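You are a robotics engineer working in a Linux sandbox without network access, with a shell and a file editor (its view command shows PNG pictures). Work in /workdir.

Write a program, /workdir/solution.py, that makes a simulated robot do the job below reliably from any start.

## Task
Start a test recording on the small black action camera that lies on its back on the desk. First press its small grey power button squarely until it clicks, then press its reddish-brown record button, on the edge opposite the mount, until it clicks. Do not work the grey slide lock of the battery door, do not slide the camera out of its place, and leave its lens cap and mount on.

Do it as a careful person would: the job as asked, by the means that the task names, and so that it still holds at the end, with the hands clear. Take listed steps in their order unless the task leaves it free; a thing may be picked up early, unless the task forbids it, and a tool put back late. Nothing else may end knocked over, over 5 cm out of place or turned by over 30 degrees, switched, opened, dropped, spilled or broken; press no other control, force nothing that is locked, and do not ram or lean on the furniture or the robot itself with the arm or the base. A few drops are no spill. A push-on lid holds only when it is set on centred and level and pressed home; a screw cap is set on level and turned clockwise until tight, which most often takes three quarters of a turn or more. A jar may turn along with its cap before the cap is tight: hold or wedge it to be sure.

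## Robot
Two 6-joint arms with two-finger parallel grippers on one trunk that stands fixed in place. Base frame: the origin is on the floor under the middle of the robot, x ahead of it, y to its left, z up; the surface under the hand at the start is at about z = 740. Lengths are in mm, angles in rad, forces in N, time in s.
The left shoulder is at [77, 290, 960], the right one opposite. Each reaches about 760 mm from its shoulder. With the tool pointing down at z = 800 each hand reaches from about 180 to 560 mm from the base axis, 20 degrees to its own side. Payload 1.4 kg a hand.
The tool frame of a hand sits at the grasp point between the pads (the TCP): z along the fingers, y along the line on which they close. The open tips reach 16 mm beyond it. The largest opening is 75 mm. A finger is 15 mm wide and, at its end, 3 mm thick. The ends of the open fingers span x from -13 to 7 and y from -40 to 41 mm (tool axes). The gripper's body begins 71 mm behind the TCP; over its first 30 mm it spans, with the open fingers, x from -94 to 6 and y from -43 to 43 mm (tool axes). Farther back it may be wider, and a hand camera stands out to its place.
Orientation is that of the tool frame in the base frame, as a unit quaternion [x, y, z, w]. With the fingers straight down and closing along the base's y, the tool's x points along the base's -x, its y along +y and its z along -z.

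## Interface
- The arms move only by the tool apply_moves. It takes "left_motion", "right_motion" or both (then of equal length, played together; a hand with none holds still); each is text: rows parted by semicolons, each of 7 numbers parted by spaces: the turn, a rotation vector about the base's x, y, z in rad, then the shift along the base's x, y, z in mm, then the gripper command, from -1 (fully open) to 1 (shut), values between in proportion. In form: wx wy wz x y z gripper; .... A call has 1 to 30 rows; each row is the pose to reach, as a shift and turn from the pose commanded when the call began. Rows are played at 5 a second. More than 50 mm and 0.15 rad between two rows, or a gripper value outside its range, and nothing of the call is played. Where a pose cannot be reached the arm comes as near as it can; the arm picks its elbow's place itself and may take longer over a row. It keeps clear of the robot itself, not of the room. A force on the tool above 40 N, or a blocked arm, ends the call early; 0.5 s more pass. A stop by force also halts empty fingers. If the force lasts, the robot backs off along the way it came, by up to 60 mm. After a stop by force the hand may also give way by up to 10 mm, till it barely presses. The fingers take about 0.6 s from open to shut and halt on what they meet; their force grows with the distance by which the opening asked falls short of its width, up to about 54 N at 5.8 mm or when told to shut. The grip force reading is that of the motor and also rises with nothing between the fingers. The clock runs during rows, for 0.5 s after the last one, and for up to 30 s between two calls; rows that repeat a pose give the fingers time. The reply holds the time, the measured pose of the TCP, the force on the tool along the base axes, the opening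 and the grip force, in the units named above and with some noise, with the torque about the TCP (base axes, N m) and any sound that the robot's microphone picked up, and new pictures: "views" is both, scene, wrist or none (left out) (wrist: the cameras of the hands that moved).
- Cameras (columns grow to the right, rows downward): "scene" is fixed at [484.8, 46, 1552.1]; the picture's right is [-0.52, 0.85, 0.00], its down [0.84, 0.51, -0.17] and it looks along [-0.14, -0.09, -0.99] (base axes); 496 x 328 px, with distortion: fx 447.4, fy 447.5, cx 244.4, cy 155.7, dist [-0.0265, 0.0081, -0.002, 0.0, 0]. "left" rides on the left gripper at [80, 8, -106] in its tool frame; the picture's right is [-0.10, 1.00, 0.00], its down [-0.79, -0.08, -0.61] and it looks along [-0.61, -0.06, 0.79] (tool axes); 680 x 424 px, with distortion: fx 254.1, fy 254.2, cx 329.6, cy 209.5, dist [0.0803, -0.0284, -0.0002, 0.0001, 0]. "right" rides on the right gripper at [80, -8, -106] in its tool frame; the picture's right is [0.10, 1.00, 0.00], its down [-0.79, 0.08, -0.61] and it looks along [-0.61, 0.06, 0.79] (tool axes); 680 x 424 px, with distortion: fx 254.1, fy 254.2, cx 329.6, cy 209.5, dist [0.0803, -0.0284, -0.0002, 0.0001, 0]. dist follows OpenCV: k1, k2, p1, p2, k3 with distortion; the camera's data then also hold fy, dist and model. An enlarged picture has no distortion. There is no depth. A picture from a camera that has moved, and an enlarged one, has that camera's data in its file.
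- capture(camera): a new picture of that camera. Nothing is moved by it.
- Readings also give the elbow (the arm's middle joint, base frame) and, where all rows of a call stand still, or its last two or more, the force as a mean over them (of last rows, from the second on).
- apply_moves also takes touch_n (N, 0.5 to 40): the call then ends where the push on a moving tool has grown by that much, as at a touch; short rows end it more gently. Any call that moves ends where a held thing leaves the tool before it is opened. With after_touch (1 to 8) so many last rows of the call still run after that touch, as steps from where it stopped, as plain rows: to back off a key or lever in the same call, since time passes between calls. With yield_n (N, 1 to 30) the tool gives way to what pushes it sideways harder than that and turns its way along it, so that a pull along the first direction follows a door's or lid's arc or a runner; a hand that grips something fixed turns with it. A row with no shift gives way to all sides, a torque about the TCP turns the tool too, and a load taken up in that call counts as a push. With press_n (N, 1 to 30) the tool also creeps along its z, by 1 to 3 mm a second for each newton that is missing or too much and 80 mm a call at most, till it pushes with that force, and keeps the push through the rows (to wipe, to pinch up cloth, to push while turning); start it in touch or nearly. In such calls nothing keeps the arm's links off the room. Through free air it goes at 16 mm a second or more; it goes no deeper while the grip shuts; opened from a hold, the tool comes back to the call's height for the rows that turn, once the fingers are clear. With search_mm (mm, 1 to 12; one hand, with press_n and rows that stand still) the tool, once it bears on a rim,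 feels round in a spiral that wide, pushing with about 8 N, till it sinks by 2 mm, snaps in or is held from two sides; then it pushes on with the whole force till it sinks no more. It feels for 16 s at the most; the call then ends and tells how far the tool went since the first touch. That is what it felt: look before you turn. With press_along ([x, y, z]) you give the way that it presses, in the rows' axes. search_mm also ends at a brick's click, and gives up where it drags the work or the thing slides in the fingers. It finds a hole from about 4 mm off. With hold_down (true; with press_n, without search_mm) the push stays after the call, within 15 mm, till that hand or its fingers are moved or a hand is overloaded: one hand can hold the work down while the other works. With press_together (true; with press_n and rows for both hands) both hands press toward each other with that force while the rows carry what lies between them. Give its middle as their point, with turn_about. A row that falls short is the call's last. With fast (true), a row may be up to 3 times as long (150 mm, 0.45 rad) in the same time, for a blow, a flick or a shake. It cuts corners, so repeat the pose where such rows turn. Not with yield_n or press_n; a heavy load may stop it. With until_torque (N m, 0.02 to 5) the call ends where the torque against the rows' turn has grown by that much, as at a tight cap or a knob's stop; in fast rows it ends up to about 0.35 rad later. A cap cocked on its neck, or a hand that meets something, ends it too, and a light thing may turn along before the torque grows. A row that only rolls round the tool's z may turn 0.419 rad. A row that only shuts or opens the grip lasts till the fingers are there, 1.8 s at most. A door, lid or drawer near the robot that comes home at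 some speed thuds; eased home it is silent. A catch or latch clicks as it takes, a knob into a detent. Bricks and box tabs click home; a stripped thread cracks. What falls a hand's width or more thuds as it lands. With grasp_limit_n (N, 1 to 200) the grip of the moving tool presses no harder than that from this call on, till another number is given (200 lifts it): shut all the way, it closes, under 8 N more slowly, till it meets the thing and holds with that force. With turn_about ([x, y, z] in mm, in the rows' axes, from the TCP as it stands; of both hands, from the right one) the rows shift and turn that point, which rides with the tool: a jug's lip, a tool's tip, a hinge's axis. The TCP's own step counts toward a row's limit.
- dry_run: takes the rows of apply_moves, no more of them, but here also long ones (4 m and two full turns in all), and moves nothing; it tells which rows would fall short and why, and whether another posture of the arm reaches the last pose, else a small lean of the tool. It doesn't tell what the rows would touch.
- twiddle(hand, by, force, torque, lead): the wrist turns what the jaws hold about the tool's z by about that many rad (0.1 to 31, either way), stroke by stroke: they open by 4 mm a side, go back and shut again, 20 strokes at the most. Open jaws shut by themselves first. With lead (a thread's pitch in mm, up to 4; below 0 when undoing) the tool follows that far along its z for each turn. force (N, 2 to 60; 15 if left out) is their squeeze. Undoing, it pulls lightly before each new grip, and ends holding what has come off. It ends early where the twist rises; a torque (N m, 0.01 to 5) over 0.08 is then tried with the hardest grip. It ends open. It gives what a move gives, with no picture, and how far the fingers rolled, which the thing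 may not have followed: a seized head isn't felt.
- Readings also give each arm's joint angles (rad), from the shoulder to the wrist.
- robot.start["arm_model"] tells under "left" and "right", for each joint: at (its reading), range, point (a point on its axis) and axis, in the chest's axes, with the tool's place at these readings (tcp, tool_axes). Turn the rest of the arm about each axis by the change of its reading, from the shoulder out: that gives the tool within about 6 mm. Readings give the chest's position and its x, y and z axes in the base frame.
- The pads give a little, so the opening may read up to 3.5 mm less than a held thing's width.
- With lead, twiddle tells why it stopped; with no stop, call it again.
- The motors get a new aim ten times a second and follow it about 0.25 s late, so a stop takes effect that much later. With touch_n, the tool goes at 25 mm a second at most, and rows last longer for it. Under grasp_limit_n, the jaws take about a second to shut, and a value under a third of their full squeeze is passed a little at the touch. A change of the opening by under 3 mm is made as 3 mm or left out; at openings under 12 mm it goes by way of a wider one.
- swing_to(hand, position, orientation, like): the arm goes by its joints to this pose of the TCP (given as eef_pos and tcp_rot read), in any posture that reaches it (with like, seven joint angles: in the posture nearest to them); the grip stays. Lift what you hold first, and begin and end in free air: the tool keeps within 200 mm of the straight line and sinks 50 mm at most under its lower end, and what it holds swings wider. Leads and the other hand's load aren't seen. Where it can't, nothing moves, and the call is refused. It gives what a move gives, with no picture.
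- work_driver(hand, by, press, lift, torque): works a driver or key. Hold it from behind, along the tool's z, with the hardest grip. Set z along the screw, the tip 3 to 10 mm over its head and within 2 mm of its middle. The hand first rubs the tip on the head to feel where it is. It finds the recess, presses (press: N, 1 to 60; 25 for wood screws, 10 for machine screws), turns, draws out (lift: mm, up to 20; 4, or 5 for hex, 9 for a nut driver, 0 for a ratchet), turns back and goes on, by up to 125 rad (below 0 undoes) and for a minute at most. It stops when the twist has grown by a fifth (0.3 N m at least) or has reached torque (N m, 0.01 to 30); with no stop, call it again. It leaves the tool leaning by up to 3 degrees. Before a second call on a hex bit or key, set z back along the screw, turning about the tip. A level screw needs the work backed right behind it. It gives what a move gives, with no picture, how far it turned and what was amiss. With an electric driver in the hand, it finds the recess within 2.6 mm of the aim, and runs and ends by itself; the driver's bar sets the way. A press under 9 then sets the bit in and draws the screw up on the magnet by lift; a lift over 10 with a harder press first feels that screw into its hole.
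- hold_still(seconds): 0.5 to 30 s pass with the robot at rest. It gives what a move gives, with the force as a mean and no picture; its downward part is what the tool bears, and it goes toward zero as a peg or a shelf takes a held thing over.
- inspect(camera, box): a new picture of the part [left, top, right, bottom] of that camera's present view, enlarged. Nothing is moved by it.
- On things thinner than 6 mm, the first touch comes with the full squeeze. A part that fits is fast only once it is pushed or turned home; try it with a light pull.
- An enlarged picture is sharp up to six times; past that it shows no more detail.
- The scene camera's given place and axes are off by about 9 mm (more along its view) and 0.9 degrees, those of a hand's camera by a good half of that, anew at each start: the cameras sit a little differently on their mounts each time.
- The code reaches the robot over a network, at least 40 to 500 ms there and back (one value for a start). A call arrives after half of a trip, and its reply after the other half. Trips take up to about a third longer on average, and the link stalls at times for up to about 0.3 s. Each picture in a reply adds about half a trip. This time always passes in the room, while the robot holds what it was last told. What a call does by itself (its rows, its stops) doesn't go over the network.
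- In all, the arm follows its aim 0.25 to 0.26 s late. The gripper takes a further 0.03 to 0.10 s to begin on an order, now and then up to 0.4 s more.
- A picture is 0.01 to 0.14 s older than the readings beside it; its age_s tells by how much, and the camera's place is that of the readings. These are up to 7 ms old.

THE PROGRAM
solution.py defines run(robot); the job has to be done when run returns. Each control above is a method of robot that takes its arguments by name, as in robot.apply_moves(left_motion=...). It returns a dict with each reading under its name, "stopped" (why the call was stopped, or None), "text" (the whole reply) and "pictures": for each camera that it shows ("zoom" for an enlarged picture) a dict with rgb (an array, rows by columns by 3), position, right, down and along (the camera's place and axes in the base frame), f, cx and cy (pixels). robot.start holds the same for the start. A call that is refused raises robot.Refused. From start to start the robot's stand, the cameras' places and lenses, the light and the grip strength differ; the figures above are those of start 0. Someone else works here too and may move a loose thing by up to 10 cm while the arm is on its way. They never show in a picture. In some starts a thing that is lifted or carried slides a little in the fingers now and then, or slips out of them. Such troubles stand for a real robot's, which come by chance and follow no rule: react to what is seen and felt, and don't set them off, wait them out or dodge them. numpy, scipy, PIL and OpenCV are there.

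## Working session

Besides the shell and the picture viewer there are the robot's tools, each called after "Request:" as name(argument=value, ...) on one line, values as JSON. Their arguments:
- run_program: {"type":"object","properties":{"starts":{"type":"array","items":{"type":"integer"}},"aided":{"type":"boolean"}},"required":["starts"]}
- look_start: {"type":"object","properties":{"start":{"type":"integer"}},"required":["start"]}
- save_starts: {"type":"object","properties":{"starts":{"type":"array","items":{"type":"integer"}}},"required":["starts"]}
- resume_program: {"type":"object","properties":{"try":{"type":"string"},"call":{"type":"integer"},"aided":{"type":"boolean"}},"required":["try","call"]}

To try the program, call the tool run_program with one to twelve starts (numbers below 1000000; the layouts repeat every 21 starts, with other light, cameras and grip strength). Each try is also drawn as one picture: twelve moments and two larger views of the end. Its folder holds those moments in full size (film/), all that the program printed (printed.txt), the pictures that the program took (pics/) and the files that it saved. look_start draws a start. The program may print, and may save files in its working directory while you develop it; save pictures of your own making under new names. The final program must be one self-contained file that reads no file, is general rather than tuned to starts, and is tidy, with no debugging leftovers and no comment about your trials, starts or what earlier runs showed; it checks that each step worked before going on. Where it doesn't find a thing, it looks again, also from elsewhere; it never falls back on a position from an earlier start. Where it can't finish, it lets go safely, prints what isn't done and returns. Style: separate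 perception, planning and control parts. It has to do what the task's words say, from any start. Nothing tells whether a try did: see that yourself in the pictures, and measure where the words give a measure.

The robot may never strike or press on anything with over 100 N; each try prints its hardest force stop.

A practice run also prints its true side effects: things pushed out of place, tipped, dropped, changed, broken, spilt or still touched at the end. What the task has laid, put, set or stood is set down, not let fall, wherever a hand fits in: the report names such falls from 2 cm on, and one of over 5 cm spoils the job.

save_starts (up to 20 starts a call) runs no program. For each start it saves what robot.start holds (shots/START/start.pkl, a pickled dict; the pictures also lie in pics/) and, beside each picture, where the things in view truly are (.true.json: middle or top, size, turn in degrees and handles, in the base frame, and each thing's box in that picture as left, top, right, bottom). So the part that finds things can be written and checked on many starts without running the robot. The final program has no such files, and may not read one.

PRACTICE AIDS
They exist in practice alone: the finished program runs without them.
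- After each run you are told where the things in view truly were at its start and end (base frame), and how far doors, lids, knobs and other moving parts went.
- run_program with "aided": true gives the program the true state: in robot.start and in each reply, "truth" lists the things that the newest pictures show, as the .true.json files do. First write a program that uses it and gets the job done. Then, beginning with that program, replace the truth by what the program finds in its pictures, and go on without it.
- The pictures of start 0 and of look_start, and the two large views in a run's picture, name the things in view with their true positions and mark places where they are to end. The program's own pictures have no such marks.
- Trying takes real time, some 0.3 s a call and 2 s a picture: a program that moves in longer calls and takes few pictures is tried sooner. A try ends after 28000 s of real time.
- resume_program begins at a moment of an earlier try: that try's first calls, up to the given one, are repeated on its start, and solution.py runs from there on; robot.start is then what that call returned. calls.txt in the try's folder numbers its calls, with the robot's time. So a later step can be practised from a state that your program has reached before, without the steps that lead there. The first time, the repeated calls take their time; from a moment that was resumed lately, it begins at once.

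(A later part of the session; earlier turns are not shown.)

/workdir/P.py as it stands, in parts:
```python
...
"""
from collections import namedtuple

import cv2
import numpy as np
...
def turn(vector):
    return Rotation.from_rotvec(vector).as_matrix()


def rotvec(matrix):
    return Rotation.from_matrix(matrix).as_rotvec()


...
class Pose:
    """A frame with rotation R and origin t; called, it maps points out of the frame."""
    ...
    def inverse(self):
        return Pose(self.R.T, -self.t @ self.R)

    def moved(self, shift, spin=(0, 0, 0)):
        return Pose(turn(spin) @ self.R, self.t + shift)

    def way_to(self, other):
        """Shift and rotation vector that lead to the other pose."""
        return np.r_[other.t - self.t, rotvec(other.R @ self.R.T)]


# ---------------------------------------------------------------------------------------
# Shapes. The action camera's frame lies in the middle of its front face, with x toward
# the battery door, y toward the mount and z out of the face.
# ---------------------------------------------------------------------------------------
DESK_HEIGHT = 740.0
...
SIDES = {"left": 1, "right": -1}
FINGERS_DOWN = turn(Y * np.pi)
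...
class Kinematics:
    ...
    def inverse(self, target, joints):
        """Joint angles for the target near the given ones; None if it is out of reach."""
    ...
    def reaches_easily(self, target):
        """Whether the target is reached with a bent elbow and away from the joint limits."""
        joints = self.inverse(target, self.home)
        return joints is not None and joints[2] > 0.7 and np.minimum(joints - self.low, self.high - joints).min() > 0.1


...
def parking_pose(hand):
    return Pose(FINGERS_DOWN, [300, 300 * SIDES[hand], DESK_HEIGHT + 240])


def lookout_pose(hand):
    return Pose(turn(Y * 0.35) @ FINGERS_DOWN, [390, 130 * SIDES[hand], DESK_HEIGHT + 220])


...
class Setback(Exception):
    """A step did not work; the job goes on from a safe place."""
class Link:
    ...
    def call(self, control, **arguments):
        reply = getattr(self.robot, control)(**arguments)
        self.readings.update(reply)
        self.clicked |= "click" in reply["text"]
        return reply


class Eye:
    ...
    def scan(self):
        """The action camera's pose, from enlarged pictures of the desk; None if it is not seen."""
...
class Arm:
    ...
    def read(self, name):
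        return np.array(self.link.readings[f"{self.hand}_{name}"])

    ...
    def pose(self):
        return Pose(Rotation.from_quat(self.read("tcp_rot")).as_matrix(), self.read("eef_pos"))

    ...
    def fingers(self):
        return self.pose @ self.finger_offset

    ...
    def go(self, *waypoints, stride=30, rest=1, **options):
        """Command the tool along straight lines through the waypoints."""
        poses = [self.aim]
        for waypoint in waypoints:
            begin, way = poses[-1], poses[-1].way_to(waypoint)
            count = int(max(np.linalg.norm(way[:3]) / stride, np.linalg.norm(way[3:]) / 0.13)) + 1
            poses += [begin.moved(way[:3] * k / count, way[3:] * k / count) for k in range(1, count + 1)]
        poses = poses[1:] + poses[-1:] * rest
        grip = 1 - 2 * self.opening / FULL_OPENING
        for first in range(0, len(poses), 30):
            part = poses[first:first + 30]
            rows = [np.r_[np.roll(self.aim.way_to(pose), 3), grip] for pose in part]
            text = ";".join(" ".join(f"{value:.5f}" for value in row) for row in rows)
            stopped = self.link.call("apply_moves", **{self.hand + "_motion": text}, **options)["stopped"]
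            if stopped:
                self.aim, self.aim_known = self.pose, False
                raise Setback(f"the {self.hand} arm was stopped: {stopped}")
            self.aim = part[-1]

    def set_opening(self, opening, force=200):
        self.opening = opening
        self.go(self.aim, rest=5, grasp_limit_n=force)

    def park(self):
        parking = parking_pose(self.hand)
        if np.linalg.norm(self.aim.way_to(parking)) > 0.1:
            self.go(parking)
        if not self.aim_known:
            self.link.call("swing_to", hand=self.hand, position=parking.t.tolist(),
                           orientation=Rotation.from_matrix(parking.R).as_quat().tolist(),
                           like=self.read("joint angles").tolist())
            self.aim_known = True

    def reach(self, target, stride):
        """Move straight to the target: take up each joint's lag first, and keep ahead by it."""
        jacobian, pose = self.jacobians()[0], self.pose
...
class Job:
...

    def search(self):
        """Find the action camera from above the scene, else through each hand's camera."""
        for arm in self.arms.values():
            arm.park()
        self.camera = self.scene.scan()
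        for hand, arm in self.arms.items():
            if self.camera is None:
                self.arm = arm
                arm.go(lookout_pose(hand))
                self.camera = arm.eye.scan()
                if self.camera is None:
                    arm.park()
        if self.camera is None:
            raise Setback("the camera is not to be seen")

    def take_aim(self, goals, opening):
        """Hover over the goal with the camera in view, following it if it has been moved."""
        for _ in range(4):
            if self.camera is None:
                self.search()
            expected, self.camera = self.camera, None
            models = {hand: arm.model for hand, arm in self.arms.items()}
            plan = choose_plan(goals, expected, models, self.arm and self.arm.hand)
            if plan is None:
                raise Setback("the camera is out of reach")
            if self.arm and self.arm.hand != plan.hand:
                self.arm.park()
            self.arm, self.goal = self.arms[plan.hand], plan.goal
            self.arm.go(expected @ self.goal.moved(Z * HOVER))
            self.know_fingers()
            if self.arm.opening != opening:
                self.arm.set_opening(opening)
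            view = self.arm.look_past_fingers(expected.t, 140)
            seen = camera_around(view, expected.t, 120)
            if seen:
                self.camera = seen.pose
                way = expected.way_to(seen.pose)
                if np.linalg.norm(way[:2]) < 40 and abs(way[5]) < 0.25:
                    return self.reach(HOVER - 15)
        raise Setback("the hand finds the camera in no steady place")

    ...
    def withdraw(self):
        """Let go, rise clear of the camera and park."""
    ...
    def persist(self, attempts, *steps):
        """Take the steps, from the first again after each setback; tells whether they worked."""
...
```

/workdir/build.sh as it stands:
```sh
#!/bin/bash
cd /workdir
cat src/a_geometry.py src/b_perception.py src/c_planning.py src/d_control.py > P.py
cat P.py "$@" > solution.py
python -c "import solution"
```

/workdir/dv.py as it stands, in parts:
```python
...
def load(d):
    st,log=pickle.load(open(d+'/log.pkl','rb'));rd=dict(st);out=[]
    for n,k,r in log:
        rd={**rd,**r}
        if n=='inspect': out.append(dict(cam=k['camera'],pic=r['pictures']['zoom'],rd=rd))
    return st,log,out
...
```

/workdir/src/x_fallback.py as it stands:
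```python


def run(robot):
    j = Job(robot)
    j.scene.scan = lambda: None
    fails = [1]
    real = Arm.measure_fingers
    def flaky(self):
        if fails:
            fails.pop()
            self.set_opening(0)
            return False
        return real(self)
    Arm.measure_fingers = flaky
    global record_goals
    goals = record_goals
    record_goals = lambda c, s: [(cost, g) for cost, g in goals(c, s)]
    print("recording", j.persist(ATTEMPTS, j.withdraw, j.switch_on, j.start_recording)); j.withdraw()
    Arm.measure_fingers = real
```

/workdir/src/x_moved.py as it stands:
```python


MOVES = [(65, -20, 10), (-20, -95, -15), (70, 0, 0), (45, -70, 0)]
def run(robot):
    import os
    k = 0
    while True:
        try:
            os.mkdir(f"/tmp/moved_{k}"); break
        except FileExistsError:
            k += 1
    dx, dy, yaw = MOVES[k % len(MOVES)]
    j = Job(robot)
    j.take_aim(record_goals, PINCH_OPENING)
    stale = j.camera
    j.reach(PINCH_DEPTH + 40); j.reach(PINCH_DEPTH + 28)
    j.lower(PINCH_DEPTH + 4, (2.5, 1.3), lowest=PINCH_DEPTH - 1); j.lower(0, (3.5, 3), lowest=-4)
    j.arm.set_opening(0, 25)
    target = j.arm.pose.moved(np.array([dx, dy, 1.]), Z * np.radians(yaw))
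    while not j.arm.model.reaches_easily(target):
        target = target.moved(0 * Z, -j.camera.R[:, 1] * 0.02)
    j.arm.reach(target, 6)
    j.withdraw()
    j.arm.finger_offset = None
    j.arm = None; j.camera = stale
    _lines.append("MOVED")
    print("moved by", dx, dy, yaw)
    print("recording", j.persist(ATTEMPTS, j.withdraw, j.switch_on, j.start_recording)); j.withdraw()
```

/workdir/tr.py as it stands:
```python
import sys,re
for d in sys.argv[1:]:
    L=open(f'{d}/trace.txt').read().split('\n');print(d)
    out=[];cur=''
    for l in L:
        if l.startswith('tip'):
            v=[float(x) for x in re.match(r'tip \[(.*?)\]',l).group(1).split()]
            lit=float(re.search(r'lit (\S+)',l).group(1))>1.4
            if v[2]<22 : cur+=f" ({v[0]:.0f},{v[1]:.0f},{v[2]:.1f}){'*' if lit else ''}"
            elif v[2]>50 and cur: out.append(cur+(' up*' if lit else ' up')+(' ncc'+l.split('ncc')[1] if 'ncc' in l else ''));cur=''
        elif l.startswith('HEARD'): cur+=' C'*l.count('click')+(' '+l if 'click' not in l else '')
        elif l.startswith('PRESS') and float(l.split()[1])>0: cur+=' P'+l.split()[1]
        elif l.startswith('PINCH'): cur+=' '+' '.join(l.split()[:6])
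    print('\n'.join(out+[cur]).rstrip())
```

```bash
cd /workdir && python - <<'EOF'
p='src/c_planning.py'
s=open(p).read()
s=s.replace('''def lookout_pose(hand):
    return Pose(turn(Y * 0.35) @ FINGERS_DOWN, [390, 130 * SIDES[hand], DESK_HEIGHT + 220])
''','''def lookout_poses(hand):
    """From these the hand camera sees the far and the near part of the desk past the fingers."""
    return [Pose(turn(-Y * lean) @ FINGERS_DOWN, [x, y * SIDES[hand], DESK_HEIGHT + 220])
            for x, y, lean in ((500, 80, 0.25), (430, 120, 0.1))]
''')
open(p,'w').write(s)

p='src/a_geometry.py'
s=open(p).read()
s=s.replace('''from collections import namedtuple
''','''from collections import namedtuple
from contextlib import suppress
''')
s=s.replace('''        return np.r_[other.t - self.t, rotvec(other.R @ self.R.T)]
''','''        return np.r_[other.t - self.t, rotvec(other.R @ self.R.T)]

    def is_near(self, other, distance, angle):
        way = self.way_to(other)
        return np.linalg.norm(way[:3]) < distance and np.linalg.norm(way[3:]) < angle
''')
open(p,'w').write(s)

p='src/d_control.py'
s=open(p).read()
s=s.replace('''            stopped = self.link.call("apply_moves", **{self.hand + "_motion": text}, **options)["stopped"]
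            if stopped:
                self.aim, self.aim_known = self.pose, False
                raise Setback(f"the {self.hand} arm was stopped: {stopped}")
''','''            reply = self.link.call("apply_moves", **{self.hand + "_motion": text}, **options)
            if reply["stopped"] or "out of reach" in reply["text"] or "short by" in reply["text"]:
                self.aim, self.aim_known = self.pose, False
                raise Setback(f"the {self.hand} arm did not arrive: {reply['stopped'] or 'out of reach'}")
''')
s=s.replace('''    def park(self):
        parking = parking_pose(self.hand)
        if np.linalg.norm(self.aim.way_to(parking)) > 0.1:
            self.go(parking)
        if not self.aim_known:
            self.link.call("swing_to", hand=self.hand, position=parking.t.tolist(),
                           orientation=Rotation.from_matrix(parking.R).as_quat().tolist(),
                           like=self.read("joint angles").tolist())
            self.aim_known = True
''','''    def park(self):
        """Go to the parking pose. If the commanded pose is in doubt, command that one outright."""
        parking = parking_pose(self.hand)
        if not self.aim.is_near(parking, 0.1, 0.001):
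            with suppress(Setback):
                self.go(parking)
        if not (self.aim_known and self.pose.is_near(parking, 20, 0.06)):
            reply = self.link.call("swing_to", hand=self.hand, position=parking.t.tolist(),
                                   orientation=Rotation.from_matrix(parking.R).as_quat().tolist(),
                                   like=self.link.robot.start[f"{self.hand}_joint angles"])
            self.aim, self.aim_known = (self.pose, False) if reply["stopped"] else (parking, True)
''')
s=s.replace('''        for hand, arm in self.arms.items():
            if self.camera is None:
                self.arm = arm
                arm.go(lookout_pose(hand))
                self.camera = arm.eye.scan()
                if self.camera is None:
                    arm.park()
        if self.camera is None:
            raise Setback("the camera is not to be seen")
''','''        for hand, arm in self.arms.items():
            for lookout in lookout_poses(hand):
                if self.camera is not None:
                    return
                self.use(arm)
                arm.go(lookout)
                self.camera = arm.eye.scan()
        if self.camera is None:
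            raise Setback("the camera is not to be seen")
''')
s=s.replace('''    def search(self):
''','''    def use(self, arm):
        """Only one arm is over the desk at a time."""
        if self.arm not in (None, arm):
            self.arm.park()
        self.arm = arm

    def search(self):
''')
s=s.replace('''            if self.arm and self.arm.hand != plan.hand:
                self.arm.park()
            self.arm, self.goal = self.arms[plan.hand], plan.goal
''','''            self.use(self.arms[plan.hand])
            self.goal = plan.goal
''')
open(p,'w').write(s)
EOF
./build.sh src/x_fallback.py src/z_dev.py; python - <<'EOF'
import pickle,numpy as np
import P
from P import *
np.set_printoptions(suppress=True,precision=2,linewidth=200)
st,log=pickle.load(open(f'runs/023_start27/log.pkl','rb'))
print(type(st['left_joint angles']),st['left_joint angles'])
for h in SIDES:
    m=Kinematics(st['arm_model'][h],Pose(np.transpose(st["chest axes"]), st["chest position"]))
    for p in lookout_poses(h)+[parking_pose(h)]:
        print(h,p.t,m.reaches_easily(p),m.inverse(p,m.home))
EOF
```

```text
<class 'list'> [0.442, 0.473, 0.0, 1.408, 1.255, 1.564, 0.438]
left [500.  80. 960.] False None
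left [430. 120. 960.] True [0.42 0.65 1.03 1.37 1.61 0.42]
left [300. 300. 980.] True [-0.    0.04  1.78  1.32  1.57 -0.  ]
right [500. -80. 960.] False None
right [ 430. -120.  960.] True [0.43 0.65 1.03 1.37 1.61 0.42]
right [ 300. -300.  980.] True [0.   0.04 1.78 1.32 1.57 0.  ]
```

```bash
cd /workdir && python - <<'EOF'
import pickle,numpy as np
from P import *
np.set_printoptions(suppress=True,precision=2,linewidth=200)
st,log=pickle.load(open(f'runs/023_start27/log.pkl','rb'))
m=Kinematics(st['arm_model']['left'],Pose(np.transpose(st["chest axes"]), st["chest position"]))
for x,y,z,lean in [(500,100,940,.3),(500,120,940,.3),(510,120,940,.35),(500,120,950,.35),(490,120,950,.3),(480,120,960,.3),(430,120,950,0.05),(420,120,960,0.05)]:
    p=Pose(turn(-Y*lean)@FINGERS_DOWN,[x,y,z]); c=p(np.array([80,8,-106.]))
    h=c[2]-766
    print(x,y,z,lean,m.reaches_easily(p),m.inverse(p,m.home),'free x %.0f..%.0f'%(c[0]+h*np.tan(lean-0.03),c[0]+h*np.tan(lean+0.545)))
EOF
```

```text
500 100 940 0.3 True [0.43 0.79 0.88 1.2  1.7  0.42] free x 462..676
500 120 940 0.3 True [0.39 0.74 0.96 1.16 1.68 0.38] free x 462..676
510 120 940 0.35 True [0.39 0.73 0.99 1.1  1.7  0.37] free x 480..706
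500 120 950 0.35 True [0.4  0.68 1.03 1.11 1.71 0.38] free x 473..708
490 120 950 0.3 True [0.4  0.69 1.   1.17 1.69 0.39] free x 455..677
480 120 960 0.3 True [0.41 0.65 1.03 1.19 1.69 0.39] free x 447..678
430 120 950 0.05 True [0.42 0.7  0.99 1.4  1.59 0.42] free x 351..538
420 120 960 0.05 True [0.43 0.66 1.02 1.42 1.59 0.43] free x 341..535
```

```bash
cd /workdir && python - <<'EOF'
p='src/c_planning.py'
s=open(p).read()
s=s.replace('''[x, y * SIDES[hand], DESK_HEIGHT + 220])
            for x, y, lean in ((500, 80, 0.25), (430, 120, 0.1))]''','''[x, 120 * SIDES[hand], DESK_HEIGHT + 210])
            for x, lean in ((500, 0.35), (420, 0.05))]''')
open(p,'w').write(s)
EOF
cat > src/x_fallback.py <<'EOF'


def run(robot):
    import os
    k = 0
    while True:
        try:
            os.mkdir(f"/tmp/moved_{k}"); break
        except FileExistsError:
            k += 1
    j = Job(robot)
    j.scene.scan = lambda: None
    fails = [1]
    real = Arm.measure_fingers
    def flaky(self):
        if fails:
            fails.pop()
            self.set_opening(0)
            return False
        return real(self)
    Arm.measure_fingers = flaky
    if k == 1:
        a = j.arms["left"]; a.park()
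        try: a.go(Pose(turn(Y * 0.35) @ FINGERS_DOWN, [390, 130, 960]))
        except Setback as e: print("forced", e)
    if k == 2:
        a = j.arms["left"]; a.park(); a.aim = a.aim.moved(np.array([-30., 30, -10]))
    print("recording", k, j.persist(4, j.withdraw, j.switch_on, j.start_recording)); j.withdraw()
    Arm.measure_fingers = real
EOF
rm -rf /tmp/moved_*; ./build.sh src/x_fallback.py src/z_dev.py
```

```text
(no output)
```

Request:
run_program(starts=[25,26,27], aided=true)

```text
start 25: the program ran to its end; ended at 98 s after 70 calls; force stops 0; side effects: none; picture: runs/024_start25/film.png
truly, at the start (base frame, mm): black storage case zip middle [620.0, -195.0, 767.0], slid to 0.0 (shut 104.0, open 0.0); black lens cap middle [533.0, 76.0, 771.0], turned -3.0 degrees; fitted adhesive base middle [552.0, 138.0, 758.0], turned -6.0 degrees; action camera middle [549.0, 84.0, 757.0], turned -3.0 degrees; mount buckle middle [553.0, 131.0, 757.0], turned to 0.0 degrees (shut 0.0, open 50.0); tilting camera mount middle [551.0, 116.0, 756.0], turned -3.0 degrees; mount thumb screw middle [574.0, 118.0, 757.0], turned to 0.0 degrees (shut 0.0, open 180.0); housing buckle middle [695.0, -81.0, 757.0], turned to 0.0 degrees (shut 0.0, open -50.0); black storage case middle [693.0, -234.0, 758.0], turned -80.0 degrees; housing thumb screw middle [700.0, -55.0, 757.0], turned to 0.0 degrees (shut 0.0, open 180.0); contents leaflet middle [714.0, -177.0, 740.0], its own corners [[662.0, -139.0, 740.0], [661.0, -213.0, 740.0], [766.0, -214.0, 740.0], [767.0, -140.0, 741.0]], 100% lying open; steel pin middle [701.0, -272.0, 747.0], turned -70.0 degrees; grey lens cloth middle [728.0, -72.0, 741.0], its own corners [[678.0, -3.0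, 741.0], [672.0, -136.0, 743.0], [777.0, -141.0, 742.0], [784.0, -7.0, 741.0]], 100% lying open; clear cloth sleeve middle [728.0, -67.0, 741.0]; clear dive housing middle [732.0, -62.0, 764.0], turned -78.0 degrees; housing latch middle [731.0, -19.0, 754.0], turned to -0.0 degrees (shut 0.0, open 80.0)
truly, at the end (base frame, mm): camera power button middle [569.0, 92.0, 768.0], slid to -0.0 (shut 0.0, open 1.0); camera record button middle [564.0, 59.0, 752.0], slid to -0.0 (shut 0.0, open 1.0); fitted adhesive base middle [550.0, 137.0, 758.0], turned -5.0 degrees; mount buckle middle [552.0, 131.0, 757.0], turned to 0.1 degrees (shut 0.0, open 50.0); tilting camera mount middle [549.0, 116.0, 756.0], turned -2.0 degrees; black lens cap middle [532.0, 75.0, 771.0], turned -2.0 degrees; action camera middle [548.0, 84.0, 757.0], turned -2.0 degrees; mount thumb screw middle [572.0, 118.0, 757.0], turned to 0.0 degrees (shut 0.0, open 180.0); black storage case zip middle [620.0, -195.0, 767.0], slid to 0.0 (shut 104.0, open 0.0); battery door slide lock middle [582.0, 91.0, 766.0], slid to 0.0 (shut 0.0, open 5.0); parcel scale tare button middle [634.0, 415.0, 759.0], slid to -0.0 (shut 0.0, open 2.0); camera battery door middle [582.0, 82.0, 754.0], turned to 0.2 degrees (shut 0.0, open 90.0)
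truly, parts that move: black storage case zip slides from 104 (shut) to 0 (open) mm: 0 at the start, 0 to 0 on the way, 0 at the end; mount buckle turns from 0 (shut) to 50 (open) degrees: 0 at the start, 0 to 0.1 on the way, 0.1 at the end; mount thumb screw turns from 0 (shut) to 180 (open) degrees: 0 at the start, 0 to 0 on the way, 0 at the end; housing buckle turns from 0 (shut) to -50 (open) degrees: 0 at the start, 0 to 0 on the way, 0 at the end; housing thumb screw turns from 0 (shut) to 180 (open) degrees: 0 at the start, 0 to 0 on the way, 0 at the end; housing latch turns from 0 (shut) to 80 (open) degrees: -0 at the start, -0 to -0 on the way, -0 at the end; parcel scale tare button slides from 0 (shut) to 2 (open) mm: -0 at the start, -0 to -0 on the way, -0 at the end; blue storage case lid turns from 0 (shut) to 180 (open) degrees: -0 at the start, -0 to -0 on the way, -0 at the end
forced the left arm did not arrive: out of reach
recording 1 True

start 26: the program ran to its end; ended at 73 s after 63 calls; force stops 0; side effects: none; picture: runs/024_start26/film.png
truly, at the start (base frame, mm): camera power button middle [570.0, 42.0, 768.0], slid to -0.0 (shut 0.0, open 1.0); camera record button middle [565.0, 9.0, 752.0], slid to -0.0 (shut 0.0, open 1.0); fitted adhesive base middle [552.0, 88.0, 758.0], turned -6.0 degrees; mount buckle middle [553.0, 81.0, 757.0], turned to 0.0 degrees (shut 0.0, open 50.0); tilting camera mount middle [551.0, 66.0, 756.0], turned -3.0 degrees; black lens cap middle [533.0, 26.0, 771.0], turned -3.0 degrees; mount thumb screw middle [574.0, 68.0, 757.0], turned to 0.0 degrees (shut 0.0, open 180.0); action camera middle [549.0, 34.0, 757.0], turned -3.0 degrees; parcel scale tare button middle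 [634.0, 365.0, 759.0], slid to -0.0 (shut 0.0, open 2.0); blue storage case zip middle [685.0, 107.0, 766.0], slid to 104.0 (shut 104.0, open 0.0); black storage case zip middle [620.0, -245.0, 767.0], slid to 0.0 (shut 104.0, open 0.0); blue storage case lid middle [754.0, 154.0, 799.0], turned to -0.0 degrees (shut 0.0, open 180.0); housing buckle middle [695.0, -131.0, 757.0], turned to 0.0 degrees (shut 0.0, open -50.0); blue storage case middle [753.0, 154.0, 758.0], turned -94.0 degrees; housing thumb screw middle [700.0, -105.0, 757.0], turned to 0.0 degrees (shut 0.0, open 180.0); parcel scale middle [720.0, 420.0, 749.0], turned -90.0 degrees
truly, at the end (base frame, mm): camera power button middle [570.0, 43.0, 768.0], slid to -0.0 (shut 0.0, open 1.0); camera record button middle [564.0, 10.0, 752.0], slid to -0.0 (shut 0.0, open 1.0); black storage case zip middle [620.0, -245.0, 767.0], slid to 0.0 (shut 104.0, open 0.0); fitted adhesive base middle [551.0, 89.0, 758.0], turned -6.0 degrees; mount buckle middle [553.0, 82.0, 757.0], turned to 0.0 degrees (shut 0.0, open 50.0); parcel scale tare button middle [634.0, 365.0, 759.0], slid to -0.0 (shut 0.0, open 2.0); tilting camera mount middle [550.0, 67.0, 756.0], turned -3.0 degrees; black lens cap middle [533.0, 27.0, 771.0], turned -3.0 degrees; mount thumb screw middle [573.0, 69.0, 757.0], turned to 0.0 degrees (shut 0.0, open 180.0); action camera middle [549.0, 35.0, 757.0], turned -3.0 degrees; battery door slide lock middle [582.0, 42.0, 766.0], slid to 0.0 (shut 0.0, open 5.0); camera battery door middle [583.0, 33.0, 754.0], turned to 0.2 degrees (shut 0.0, open 90.0)
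truly, parts that move: camera power button slides from 0 (shut) to 1 (open) mm: -0 at the start, -0 to 1.2 on the way, -0 at the end; camera record button slides from 0 (shut) to 1 (open) mm: -0 at the start, -0 to 1.2 on the way, -0 at the end; mount buckle turns from 0 (shut) to 50 (open) degrees: 0 at the start, 0 to 0 on the way, 0 at the end; mount thumb screw turns from 0 (shut) to 180 (open) degrees: 0 at the start, 0 to 0 on the way, 0 at the end; parcel scale tare button slides from 0 (shut) to 2 (open) mm: -0 at the start, -0 to -0 on the way, -0 at the end; blue storage case zip slides from 104 (shut) to 0 (open) mm: 104 at the start, 104 to 104 on the way, 104 at the end; black storage case zip slides from 104 (shut) to 0 (open) mm: 0 at the start, 0 to 0 on the way, 0 at the end; blue storage case lid turns from 0 (shut) to 180 (open) degrees: -0 at the start, -0 to -0 on the way, -0 at the end
recording 0 True

start 27: the program ran to its end; ended at 114 s after 71 calls; force stops 0; side effects: none; picture: runs/024_start27/film.png
truly, at the start (base frame, mm): camera power button middle [520.0, 42.0, 768.0], slid to -0.0 (shut 0.0, open 1.0); camera record button middle [515.0, 9.0, 752.0], slid to -0.0 (shut 0.0, open 1.0); fitted adhesive base middle [501.0, 87.0, 758.0], turned -6.0 degrees; black lens cap middle [483.0, 25.0, 771.0], turned -3.0 degrees; mount buckle middle [503.0, 81.0, 757.0], turned to 0.0 degrees (shut 0.0, open 50.0); tilting camera mount middle [501.0, 66.0, 756.0], turned -3.0 degrees; action camera middle [499.0, 33.0, 757.0], turned -3.0 degrees; mount thumb screw middle [524.0, 67.0, 757.0], turned to 0.0 degrees (shut 0.0, open 180.0); black storage case zip middle [570.0, -245.0, 767.0], slid to 0.0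 (shut 104.0, open 0.0); blue storage case zip middle [635.0, 107.0, 766.0], slid to 104.0 (shut 104.0, open 0.0); blue storage case lid middle [704.0, 154.0, 799.0], turned to -0.0 degrees (shut 0.0, open 180.0); parcel scale tare button middle [584.0, 365.0, 759.0], slid to -0.0 (shut 0.0, open 2.0); housing buckle middle [645.0, -131.0, 757.0], turned to 0.0 degrees (shut 0.0, open -50.0); blue storage case middle [703.0, 154.0, 758.0], turned -94.0 degrees; black storage case middle [643.0, -284.0, 758.0], turned -80.0 degrees; housing thumb screw middle [650.0, -105.0, 757.0], turned to 0.0 degrees (shut 0.0, open 180.0)
truly, at the end (base frame, mm): camera power button middle [520.0, 43.0, 768.0], slid to -0.0 (shut 0.0, open 1.0); camera record button middle [515.0, 10.0, 752.0], slid to -0.0 (shut 0.0, open 1.0); black storage case zip middle [570.0, -245.0, 767.0], slid to 0.0 (shut 104.0, open 0.0); fitted adhesive base middle [500.0, 88.0, 758.0], turned -5.0 degrees; parcel scale tare button middle [584.0, 365.0, 759.0], slid to -0.0 (shut 0.0, open 2.0); mount buckle middle [501.0, 82.0, 757.0], turned to 0.0 degrees (shut 0.0, open 50.0); tilting camera mount middle [499.0, 67.0, 756.0], turned -2.0 degrees; black lens cap middle [483.0, 26.0, 771.0], turned -2.0 degrees; mount thumb screw middle [523.0, 69.0, 757.0], turned to 0.0 degrees (shut 0.0, open 180.0); action camera middle [498.0, 34.0, 757.0], turned -2.0 degrees; battery door slide lock middle [532.0, 42.0, 766.0], slid to 0.0 (shut 0.0, open 5.0); black storage case middle [643.0, -284.0, 758.0], turned -80.0 degrees; camera battery door middle [533.0, 33.0, 754.0], turned to 0.2 degrees (shut 0.0, open 90.0); steel pin middle [651.0, -322.0, 747.0], turned -70.0 degrees; blue storage case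 zip middle [635.0, 107.0, 766.0], slid to 104.0 (shut 104.0, open 0.0); contents leaflet middle [664.0, -227.0, 740.0], its own corners [[612.0, -189.0, 740.0], [611.0, -263.0, 740.0], [716.0, -264.0, 740.0], [717.0, -190.0, 741.0]], 100% lying open
truly, parts that move: camera power button slides from 0 (shut) to 1 (open) mm: -0 at the start, -0 to 1.2 on the way, -0 at the end; camera record button slides from 0 (shut) to 1 (open) mm: -0 at the start, -0 to 1.2 on the way, -0 at the end; mount buckle turns from 0 (shut) to 50 (open) degrees: 0 at the start, 0 to 0 on the way, 0 at the end; mount thumb screw turns from 0 (shut) to 180 (open) degrees: 0 at the start, 0 to 0 on the way, 0 at the end; black storage case zip slides from 104 (shut) to 0 (open) mm: 0 at the start, 0 to 0 on the way, 0 at the end; blue storage case zip slides from 104 (shut) to 0 (open) mm: 104 at the start, 104 to 104 on the way, 104 at the end; blue storage case lid turns from 0 (shut) to 180 (open) degrees: -0 at the start, -0 to -0 on the way, -0 at the end; parcel scale tare button slides from 0 (shut) to 2 (open) mm: -0 at the start, -0 to -0 on the way, -0 at the end
recording 2 True
```

```bash
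cd /workdir && python tr.py runs/024_*; sed -i 's/^MOVES = .*/MOVES = [(65, -20, 10), (-20, -95, -15), (-70, 60, 20), (45, -70, 0), (-95, 0, -25), (0, 95, 0)]/' src/x_moved.py; rm -rf /tmp/moved_*; ./build.sh src/x_moved.py src/z_dev.py
```

```text
runs/024_start25
 (-0,-0,12.1) (1,-1,8.6) (0,-0,2.6) C P5.5 up*
 (1,-0,20.2)* (0,-0,16.9)* (-0,-0,12.9)* (-2,0,6.3)* (-1,1,1.6)* (0,0,1.7)* (1,-1,-1.1)* C PINCH 5 w 46.0 f 6.3 up* ncc 0.11
runs/024_start26
 (-1,0,13.5) (-0,-0,9.7) (2,-1,5.7) (-1,-0,1.1) C P5.5 up*
 (-2,-0,19.8)* (0,-0,15.2)* (-1,0,5.8)* (1,-1,3.0)* (-0,-0,0.0)* C PINCH 5 w 46.0 f 8.8 up* ncc 0.10
runs/024_start27
 (-1,-0,13.8) (0,-0,9.3) (1,-0,5.6) (1,-0,4.5) (-2,1,1.6) C P5.5 up*
 (-1,1,19.9)* (0,0,17.4)* (1,-0,16.1)* (1,-0,11.8)* (0,-0,8.4)* (2,-1,5.8)* (-1,1,0.9)* C PINCH 5 w 45.9 f 6.3 up* ncc 0.08
```

Request:
run_program(starts=[28,29,30,31,32,33], aided=true)

```text
start 28: the program ran to its end; ended at 134 s after 96 calls; force stops 0; side effects: camera was pushed out of place; picture: runs/025_start28/film.png
truly, at the start (base frame, mm): camera power button middle [570.0, 92.0, 768.0], slid to -0.0 (shut 0.0, open 1.0); black lens cap middle [533.0, 76.0, 771.0], turned -3.0 degrees; fitted adhesive base middle [552.0, 138.0, 758.0], turned -6.0 degrees; mount buckle middle [553.0, 131.0, 757.0], turned to 0.0 degrees (shut 0.0, open 50.0); tilting camera mount middle [551.0, 116.0, 756.0], turned -3.0 degrees; action camera middle [549.0, 84.0, 757.0], turned -3.0 degrees; mount thumb screw middle [574.0, 118.0, 757.0], turned to 0.0 degrees (shut 0.0, open 180.0); black storage case zip middle [620.0, -195.0, 767.0], slid to 0.0 (shut 104.0, open 0.0); blue storage case zip middle [685.0, 157.0, 766.0], slid to 104.0 (shut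 104.0, open 0.0); parcel scale tare button middle [634.0, 415.0, 759.0], slid to -0.0 (shut 0.0, open 2.0); housing buckle middle [695.0, -81.0, 757.0], turned to 0.0 degrees (shut 0.0, open -50.0); housing thumb screw middle [700.0, -55.0, 757.0], turned to 0.0 degrees (shut 0.0, open 180.0); blue storage case lid middle [754.0, 204.0, 799.0], turned to -0.0 degrees (shut 0.0, open 180.0); blue storage case middle [753.0, 204.0, 758.0], turned -94.0 degrees; black storage case middle [693.0, -234.0, 758.0], turned -80.0 degrees; contents leaflet middle [714.0, -177.0, 740.0], its own corners [[662.0, -139.0, 740.0], [661.0, -213.0, 740.0], [766.0, -214.0, 740.0], [767.0, -140.0, 741.0]], 100% lying open
truly, at the end (base frame, mm): camera power button middle [625.0, 29.0, 768.0], slid to -0.0 (shut 0.0, open 1.0); camera record button middle [620.0, -5.0, 752.0], slid to -0.0 (shut 0.0, open 1.0); black storage case zip middle [620.0, -195.0, 767.0], slid to 0.0 (shut 104.0, open 0.0); parcel scale tare button middle [634.0, 415.0, 759.0], slid to -0.0 (shut 0.0, open 2.0); fitted adhesive base middle [605.0, 74.0, 758.0], turned -5.0 degrees; mount buckle middle [607.0, 67.0, 757.0], turned to 0.0 degrees (shut 0.0, open 50.0); tilting camera mount middle [605.0, 52.0, 756.0], turned -2.0 degrees
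truly, parts that move: camera power button slides from 0 (shut) to 1 (open) mm: -0 at the start, -0 to 1.2 on the way, -0 at the end; mount buckle turns from 0 (shut) to 50 (open) degrees: 0 at the start, 0 to 0 on the way, 0 at the end; mount thumb screw turns from 0 (shut) to 180 (open) degrees: 0 at the start, 0 to 0 on the way, 0 at the end; black storage case zip slides from 104 (shut) to 0 (open) mm: 0 at the start, 0 to 0 on the way, 0 at the end; blue storage case zip slides from 104 (shut) to 0 (open) mm: 104 at the start, 104 to 104 on the way, 104 at the end; parcel scale tare button slides from 0 (shut) to 2 (open) mm: -0 at the start, -0 to -0 on the way, -0 at the end; housing buckle turns from 0 (shut) to -50 (open) degrees: 0 at the start, 0 to 0 on the way, 0 at the end; housing thumb screw turns from 0 (shut) to 180 (open) degrees: 0 at the start, 0 to 0 on the way, 0 at the end
moved by 45 -70 0
recording True

start 29: the program ran to its end; ended at 110 s after 98 calls; force stops 0; side effects: camera was pushed out of place; picture: runs/025_start29/film.png
truly, at the start (base frame, mm): camera power button middle [570.0, 42.0, 768.0], slid to -0.0 (shut 0.0, open 1.0); camera record button middle [565.0, 9.0, 752.0], slid to -0.0 (shut 0.0, open 1.0); fitted adhesive base middle [552.0, 88.0, 758.0], turned -6.0 degrees; mount buckle middle [553.0, 81.0, 757.0], turned to 0.0 degrees (shut 0.0, open 50.0); black lens cap middle [533.0, 26.0, 771.0], turned -3.0 degrees; tilting camera mount middle [551.0, 66.0, 756.0], turned -3.0 degrees; action camera middle [549.0, 34.0, 757.0], turned -3.0 degrees; mount thumb screw middle [574.0, 68.0, 757.0], turned to 0.0 degrees (shut 0.0, open 180.0); black storage case zip middle [620.0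, -245.0, 767.0], slid to 0.0 (shut 104.0, open 0.0); blue storage case zip middle [685.0, 107.0, 766.0], slid to 104.0 (shut 104.0, open 0.0); parcel scale tare button middle [634.0, 365.0, 759.0], slid to -0.0 (shut 0.0, open 2.0); housing buckle middle [695.0, -131.0, 757.0], turned to 0.0 degrees (shut 0.0, open -50.0); housing thumb screw middle [700.0, -105.0, 757.0], turned to 0.0 degrees (shut 0.0, open 180.0); blue storage case lid middle [754.0, 154.0, 799.0], turned to -0.0 degrees (shut 0.0, open 180.0); blue storage case middle [753.0, 154.0, 758.0], turned -94.0 degrees
truly, at the end (base frame, mm): camera power button middle [486.0, 44.0, 768.0], slid to -0.0 (shut 0.0, open 1.0); camera record button middle [467.0, 16.0, 752.0], slid to -0.0 (shut 0.0, open 1.0); fitted adhesive base middle [487.0, 93.0, 758.0], turned -30.0 degrees; mount buckle middle [486.0, 87.0, 757.0], turned to 0.0 degrees (shut 0.0, open 50.0); black lens cap middle [445.0, 44.0, 771.0], turned -27.0 degrees; tilting camera mount middle [477.0, 74.0, 756.0], turned -27.0 degrees; action camera middle [463.0, 45.0, 757.0], turned -27.0 degrees; mount thumb screw middle [499.0, 66.0, 757.0], turned to 0.0 degrees (shut 0.0, open 180.0); black storage case zip middle [620.0, -245.0, 767.0], slid to 0.0 (shut 104.0, open 0.0); battery door slide lock middle [497.0, 38.0, 766.0], slid to -0.0 (shut 0.0, open 5.0); camera battery door middle [493.0, 29.0, 754.0], turned to 0.2 degrees (shut 0.0, open 90.0); parcel scale tare button middle [634.0, 365.0, 759.0], slid to -0.0 (shut 0.0, open 2.0)
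truly, parts that move: camera power button slides from 0 (shut) to 1 (open) mm: -0 at the start, -0 to 1.2 on the way, -0 at the end; camera record button slides from 0 (shut) to 1 (open) mm: -0 at the start, -0 to 1.2 on the way, -0 at the end; mount buckle turns from 0 (shut) to 50 (open) degrees: 0 at the start, 0 to 0 on the way, 0 at the end; mount thumb screw turns from 0 (shut) to 180 (open) degrees: 0 at the start, 0 to 0 on the way, 0 at the end; black storage case zip slides from 104 (shut) to 0 (open) mm: 0 at the start, 0 to 0 on the way, 0 at the end; blue storage case zip slides from 104 (shut) to 0 (open) mm: 104 at the start, 104 to 104 on the way, 104 at the end; parcel scale tare button slides from 0 (shut) to 2 (open) mm: -0 at the start, -0 to -0 on the way, -0 at the end; housing buckle turns from 0 (shut) to -50 (open) degrees: 0 at the start, 0 to 0 on the way, 0 at the end
moved by -95 0 -25
recording True

start 30: the program ran to its end; ended at 143 s after 111 calls; force stops 0; side effects: camera was pushed out of place; picture: runs/025_start30/film.png
truly, at the start (base frame, mm): camera power button middle [520.0, 42.0, 768.0], slid to -0.0 (shut 0.0, open 1.0); camera record button middle [515.0, 9.0, 752.0], slid to -0.0 (shut 0.0, open 1.0); fitted adhesive base middle [501.0, 87.0, 758.0], turned -6.0 degrees; mount buckle middle [503.0, 81.0, 757.0], turned to 0.0 degrees (shut 0.0, open 50.0); black lens cap middle [483.0, 25.0, 771.0], turned -3.0 degrees; tilting camera mount middle [501.0, 66.0, 756.0], turned -3.0 degrees; mount thumb screw middle [524.0, 67.0, 757.0], turned to 0.0 degrees (shut 0.0, open 180.0); action camera middle [499.0, 33.0, 757.0], turned -3.0 degrees; black storage case zip middle [570.0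, -245.0, 767.0], slid to 0.0 (shut 104.0, open 0.0); blue storage case zip middle [635.0, 107.0, 766.0], slid to 104.0 (shut 104.0, open 0.0); housing buckle middle [645.0, -131.0, 757.0], turned to 0.0 degrees (shut 0.0, open -50.0); parcel scale tare button middle [584.0, 365.0, 759.0], slid to -0.0 (shut 0.0, open 2.0); housing thumb screw middle [650.0, -105.0, 757.0], turned to 0.0 degrees (shut 0.0, open 180.0); black storage case middle [643.0, -284.0, 758.0], turned -80.0 degrees; contents leaflet middle [664.0, -227.0, 740.0], its own corners [[612.0, -189.0, 740.0], [611.0, -263.0, 740.0], [716.0, -264.0, 740.0], [717.0, -190.0, 741.0]], 100% lying open; blue storage case lid middle [704.0, 154.0, 799.0], turned to -0.0 degrees (shut 0.0, open 180.0)
truly, at the end (base frame, mm): camera power button middle [506.0, -50.0, 768.0], slid to -0.0 (shut 0.0, open 1.0); camera record button middle [492.0, -81.0, 752.0], slid to -0.0 (shut 0.0, open 1.0); black storage case zip middle [570.0, -245.0, 767.0], slid to 0.0 (shut 104.0, open 0.0); black lens cap middle [466.0, -57.0, 771.0], turned -17.0 degrees; parcel scale tare button middle [584.0, 365.0, 759.0], slid to -0.0 (shut 0.0, open 2.0); action camera middle [483.0, -53.0, 757.0], turned -17.0 degrees; camera battery door middle [516.0, -64.0, 754.0], turned to 0.2 degrees (shut 0.0, open 90.0); battery door slide lock middle [518.0, -54.0, 766.0], slid to -0.0 (shut 0.0, open 5.0); tilting camera mount middle [493.0, -22.0, 756.0], turned -17.0 degrees; black storage case middle [643.0, -284.0, 758.0], turned -80.0 degrees; mount thumb screw middle [516.0, -26.0, 757.0], turned to 0.0 degrees (shut 0.0, open 180.0); mount buckle middle [499.0, -8.0, 757.0], turned to 0.0 degrees (shut 0.0, open 50.0);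 steel pin middle [651.0, -322.0, 747.0], turned -70.0 degrees; fitted adhesive base middle [499.0, -2.0, 758.0], turned -20.0 degrees; contents leaflet middle [664.0, -227.0, 740.0], its own corners [[612.0, -189.0, 740.0], [611.0, -263.0, 740.0], [716.0, -264.0, 740.0], [717.0, -190.0, 741.0]], 100% lying open; housing buckle middle [645.0, -131.0, 757.0], turned to 0.0 degrees (shut 0.0, open -50.0)
truly, parts that move: camera power button slides from 0 (shut) to 1 (open) mm: -0 at the start, -0 to 1.2 on the way, -0 at the end; camera record button slides from 0 (shut) to 1 (open) mm: -0 at the start, -0 to 1.2 on the way, -0 at the end; mount buckle turns from 0 (shut) to 50 (open) degrees: 0 at the start, 0 to 0 on the way, 0 at the end; mount thumb screw turns from 0 (shut) to 180 (open) degrees: 0 at the start, 0 to 0 on the way, 0 at the end; black storage case zip slides from 104 (shut) to 0 (open) mm: 0 at the start, 0 to 0 on the way, 0 at the end; blue storage case zip slides from 104 (shut) to 0 (open) mm: 104 at the start, 104 to 104 on the way, 104 at the end; housing buckle turns from 0 (shut) to -50 (open) degrees: 0 at the start, 0 to 0 on the way, 0 at the end; parcel scale tare button slides from 0 (shut) to 2 (open) mm: -0 at the start, -0 to -0 on the way, -0 at the end
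moved by -20 -95 -15
recording True

start 31: the program ran to its end; ended at 120 s after 100 calls; force stops 0; side effects: camera was pushed out of place; picture: runs/025_start31/film.png
truly, at the start (base frame, mm): camera power button middle [570.0, 92.0, 768.0], slid to -0.0 (shut 0.0, open 1.0); fitted adhesive base middle [552.0, 138.0, 758.0], turned -6.0 degrees; mount buckle middle [553.0, 131.0, 757.0], turned to 0.0 degrees (shut 0.0, open 50.0); tilting camera mount middle [551.0, 116.0, 756.0], turned -3.0 degrees; black lens cap middle [533.0, 76.0, 771.0], turned -3.0 degrees; mount thumb screw middle [574.0, 118.0, 757.0], turned to 0.0 degrees (shut 0.0, open 180.0); action camera middle [549.0, 84.0, 757.0], turned -3.0 degrees; black storage case zip middle [620.0, -195.0, 767.0], slid to 0.0 (shut 104.0, open 0.0); blue storage case zip middle [685.0, 157.0, 766.0], slid to 104.0 (shut 104.0, open 0.0); parcel scale tare button middle [634.0, 415.0, 759.0], slid to -0.0 (shut 0.0, open 2.0); housing buckle middle [695.0, -81.0, 757.0], turned to 0.0 degrees (shut 0.0, open -50.0); blue storage case lid middle [754.0, 204.0, 799.0], turned to -0.0 degrees (shut 0.0, open 180.0); black storage case middle [693.0, -234.0, 758.0], turned -80.0 degrees; housing thumb screw middle [700.0, -55.0, 757.0], turned to 0.0 degrees (shut 0.0, open 180.0); contents leaflet middle [714.0, -177.0, 740.0], its own corners [[662.0, -139.0, 740.0], [661.0, -213.0, 740.0], [766.0, -214.0, 740.0], [767.0, -140.0, 741.0]], 100% lying open; blue storage case middle [753.0, 204.0, 758.0], turned -94.0 degrees
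truly, at the end (base frame, mm): camera power button middle [569.0, 186.0, 768.0], slid to -0.0 (shut 0.0, open 1.0); camera record button middle [564.0, 153.0, 752.0], slid to -0.0 (shut 0.0, open 1.0); black lens cap middle [532.0, 169.0, 771.0], turned -2.0 degrees; fitted adhesive base middle [550.0, 231.0, 758.0], turned -5.0 degrees; mount buckle middle [551.0, 225.0, 757.0], turned to 0.0 degrees (shut 0.0, open 50.0); tilting camera mount middle [549.0, 210.0, 756.0], turned -2.0 degrees; action camera middle [548.0, 178.0, 757.0], turned -2.0 degrees; mount thumb screw middle [572.0, 212.0, 757.0], turned to 0.0 degrees (shut 0.0, open 180.0); battery door slide lock middle [582.0, 186.0, 766.0], slid to -0.0 (shut 0.0, open 5.0); camera battery door middle [582.0, 176.0, 754.0], turned to 0.2 degrees (shut 0.0, open 90.0); black storage case zip middle [620.0, -195.0, 767.0], slid to 0.0 (shut 104.0, open 0.0); parcel scale tare button middle [634.0, 415.0, 759.0], slid to -0.0 (shut 0.0, open 2.0)
truly, parts that move: camera power button slides from 0 (shut) to 1 (open) mm: -0 at the start, -0 to 1.2 on the way, -0 at the end; mount buckle turns from 0 (shut) to 50 (open) degrees: 0 at the start, 0 to 0 on the way, 0 at the end; mount thumb screw turns from 0 (shut) to 180 (open) degrees: 0 at the start, 0 to 0 on the way, 0 at the end; black storage case zip slides from 104 (shut) to 0 (open) mm: 0 at the start, 0 to 0 on the way, 0 at the end; blue storage case zip slides from 104 (shut) to 0 (open) mm: 104 at the start, 104 to 104 on the way, 104 at the end; parcel scale tare button slides from 0 (shut) to 2 (open) mm: -0 at the start, -0 to -0 on the way, -0 at the end; housing buckle turns from 0 (shut) to -50 (open) degrees: 0 at the start, 0 to 0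 on the way, 0 at the end; blue storage case lid turns from 0 (shut) to 180 (open) degrees: -0 at the start, -0 to -0 on the way, -0 at the end
moved by 0 95 0
recording True

start 32: the program ran to its end; ended at 400 s after 312 calls; force stops 0; side effects: camera was pushed out of place; picture: runs/025_start32/film.png
truly, at the start (base frame, mm): camera power button middle [570.0, 42.0, 768.0], slid to -0.0 (shut 0.0, open 1.0); camera record button middle [565.0, 9.0, 752.0], slid to -0.0 (shut 0.0, open 1.0); fitted adhesive base middle [551.0, 87.0, 758.0], turned -6.0 degrees; mount buckle middle [553.0, 81.0, 757.0], turned to 0.0 degrees (shut 0.0, open 50.0); black lens cap middle [533.0, 26.0, 771.0], turned -3.0 degrees; tilting camera mount middle [551.0, 66.0, 756.0], turned -3.0 degrees; action camera middle [549.0, 34.0, 757.0], turned -3.0 degrees; mount thumb screw middle [574.0, 68.0, 757.0], turned to 0.0 degrees (shut 0.0, open 180.0); blue storage case zip middle [685.0, 107.0, 766.0], slid to 104.0 (shut 104.0, open 0.0); parcel scale tare button middle [634.0, 365.0, 759.0], slid to -0.0 (shut 0.0, open 2.0); black storage case zip middle [620.0, -245.0, 767.0], slid to 0.0 (shut 104.0, open 0.0); blue storage case lid middle [754.0, 154.0, 799.0], turned to -0.0 degrees (shut 0.0, open 180.0); blue storage case middle [753.0, 154.0, 758.0], turned -94.0 degrees; housing buckle middle [695.0, -131.0, 757.0], turned to 0.0 degrees (shut 0.0, open -50.0); housing thumb screw middle [700.0, -105.0, 757.0], turned to 0.0 degrees (shut 0.0, open 180.0)
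truly, at the end (base frame, mm): camera power button middle [646.0, 26.0, 768.0], slid to -0.0 (shut 0.0, open 1.0); black storage case zip middle [620.0, -245.0, 767.0], slid to 0.0 (shut 104.0, open 0.0); parcel scale tare button middle [634.0, 365.0, 759.0], slid to -0.0 (shut 0.0, open 2.0); fitted adhesive base middle [619.0, 67.0, 758.0], turned 5.0 degrees
truly, parts that move: camera power button slides from 0 (shut) to 1 (open) mm: -0 at the start, -0 to 1.2 on the way, -0 at the end; camera record button slides from 0 (shut) to 1 (open) mm: -0 at the start, -0 to 1.2 on the way, -0 at the end; mount buckle turns from 0 (shut) to 50 (open) degrees: 0 at the start, 0 to 0 on the way, 0 at the end; mount thumb screw turns from 0 (shut) to 180 (open) degrees: 0 at the start, 0 to 0 on the way, 0 at the end; blue storage case zip slides from 104 (shut) to 0 (open) mm: 104 at the start, 104 to 104 on the way, 104 at the end; parcel scale tare button slides from 0 (shut) to 2 (open) mm: -0 at the start, -0 to -0 on the way, -0 at the end; black storage case zip slides from 104 (shut) to 0 (open) mm: 0 at the start, 0 to 0 on the way, 0 at the end; blue storage case lid turns from 0 (shut) to 180 (open) degrees: -0 at the start, -0 to -0 on the way, -0 at the end
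moved by 65 -20 10
Setback: the camera is no longer where it was
Setback: the camera is no longer where it was
Setback: the left arm did not arrive: out of reach
Setback: the camera is no longer where it was
Setback: the camera is no longer where it was
Setback: the camera is no longer where it was
Setback: the camera is no longer where it was
Setback: the camera is no longer where it was
Setback: the camera is no longer where it was
Setback: the camera is no longer where it was
recording False

start 33: the program ran to its end; ended at 129 s after 96 calls; force stops 0; side effects: camera was pushed out of place; picture: runs/025_start33/film.png
truly, at the start (base frame, mm): camera power button middle [570.0, 92.0, 768.0], slid to -0.0 (shut 0.0, open 1.0); black storage case zip middle [620.0, -195.0, 767.0], slid to 0.0 (shut 104.0, open 0.0); black lens cap middle [533.0, 76.0, 771.0], turned -3.0 degrees; action camera middle [549.0, 84.0, 757.0], turned -3.0 degrees; tilting camera mount middle [551.0, 116.0, 756.0], turned -3.0 degrees; mount buckle middle [553.0, 131.0, 757.0], turned to 0.0 degrees (shut 0.0, open 50.0); mount thumb screw middle [574.0, 118.0, 757.0], turned to 0.0 degrees (shut 0.0, open 180.0); housing buckle middle [695.0, -81.0, 757.0], turned to 0.0 degrees (shut 0.0, open -50.0); fitted adhesive base middle [552.0, 138.0, 758.0], turned -6.0 degrees; black storage case middle [693.0, -234.0, 758.0], turned -80.0 degrees; housing thumb screw middle [700.0, -55.0, 757.0], turned to 0.0 degrees (shut 0.0, open 180.0); contents leaflet middle [714.0, -177.0, 740.0], its own corners [[662.0, -139.0, 740.0], [661.0, -213.0, 740.0], [766.0, -214.0, 740.0], [767.0, -140.0, 741.0]], 100% lying open; steel pin middle [701.0, -272.0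, 747.0], turned -70.0 degrees; grey lens cloth middle [728.0, -72.0, 741.0], its own corners [[678.0, -2.0, 741.0], [672.0, -136.0, 743.0], [777.0, -141.0, 742.0], [784.0, -7.0, 741.0]], 100% lying open; clear cloth sleeve middle [728.0, -67.0, 741.0]; clear dive housing middle [732.0, -62.0, 764.0], turned -78.0 degrees
truly, at the end (base frame, mm): camera power button middle [496.0, 151.0, 768.0], slid to -0.0 (shut 0.0, open 1.0); camera record button middle [503.0, 118.0, 752.0], slid to -0.0 (shut 0.0, open 1.0); fitted adhesive base middle [462.0, 187.0, 758.0], turned 15.0 degrees; mount buckle middle [466.0, 181.0, 757.0], turned to 0.0 degrees (shut 0.0, open 50.0); tilting camera mount middle [469.0, 167.0, 756.0], turned 18.0 degrees; mount thumb screw middle [490.0, 176.0, 757.0], turned to 0.0 degrees (shut 0.0, open 180.0); black lens cap middle [467.0, 123.0, 771.0], turned 18.0 degrees; action camera middle [479.0, 136.0, 757.0], turned 18.0 degrees; battery door slide lock middle [508.0, 155.0, 766.0], slid to -0.0 (shut 0.0, open 5.0); camera battery door middle [512.0, 146.0, 754.0], turned to 0.2 degrees (shut 0.0, open 90.0); black storage case zip middle [620.0, -195.0, 767.0], slid to 0.0 (shut 104.0, open 0.0); parcel scale tare button middle [634.0, 415.0, 759.0], slid to -0.0 (shut 0.0, open 2.0)
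truly, parts that move: camera power button slides from 0 (shut) to 1 (open) mm: -0 at the start, -0 to 1.2 on the way, -0 at the end; black storage case zip slides from 104 (shut) to 0 (open) mm: 0 at the start, 0 to 0 on the way, 0 at the end; mount buckle turns from 0 (shut) to 50 (open) degrees: 0 at the start, 0 to 0 on the way, 0 at the end; mount thumb screw turns from 0 (shut) to 180 (open) degrees: 0 at the start, 0 to 0 on the way, 0 at the end; housing buckle turns from 0 (shut) to -50 (open) degrees: 0 at the start, 0 to 0 on the way, 0 at the end; housing thumb screw turns from 0 (shut) to 180 (open) degrees: 0 at the start, 0 to 0 on the way, 0 at the end; parcel scale tare button slides from 0 (shut) to 2 (open) mm: -0 at the start, -0 to -0 on the way, -0 at the end; camera record button slides from 0 (shut) to 1 (open) mm: -0 at the start, -0 to -0 on the way, -0 at the end
moved by -70 60 20
recording True
```

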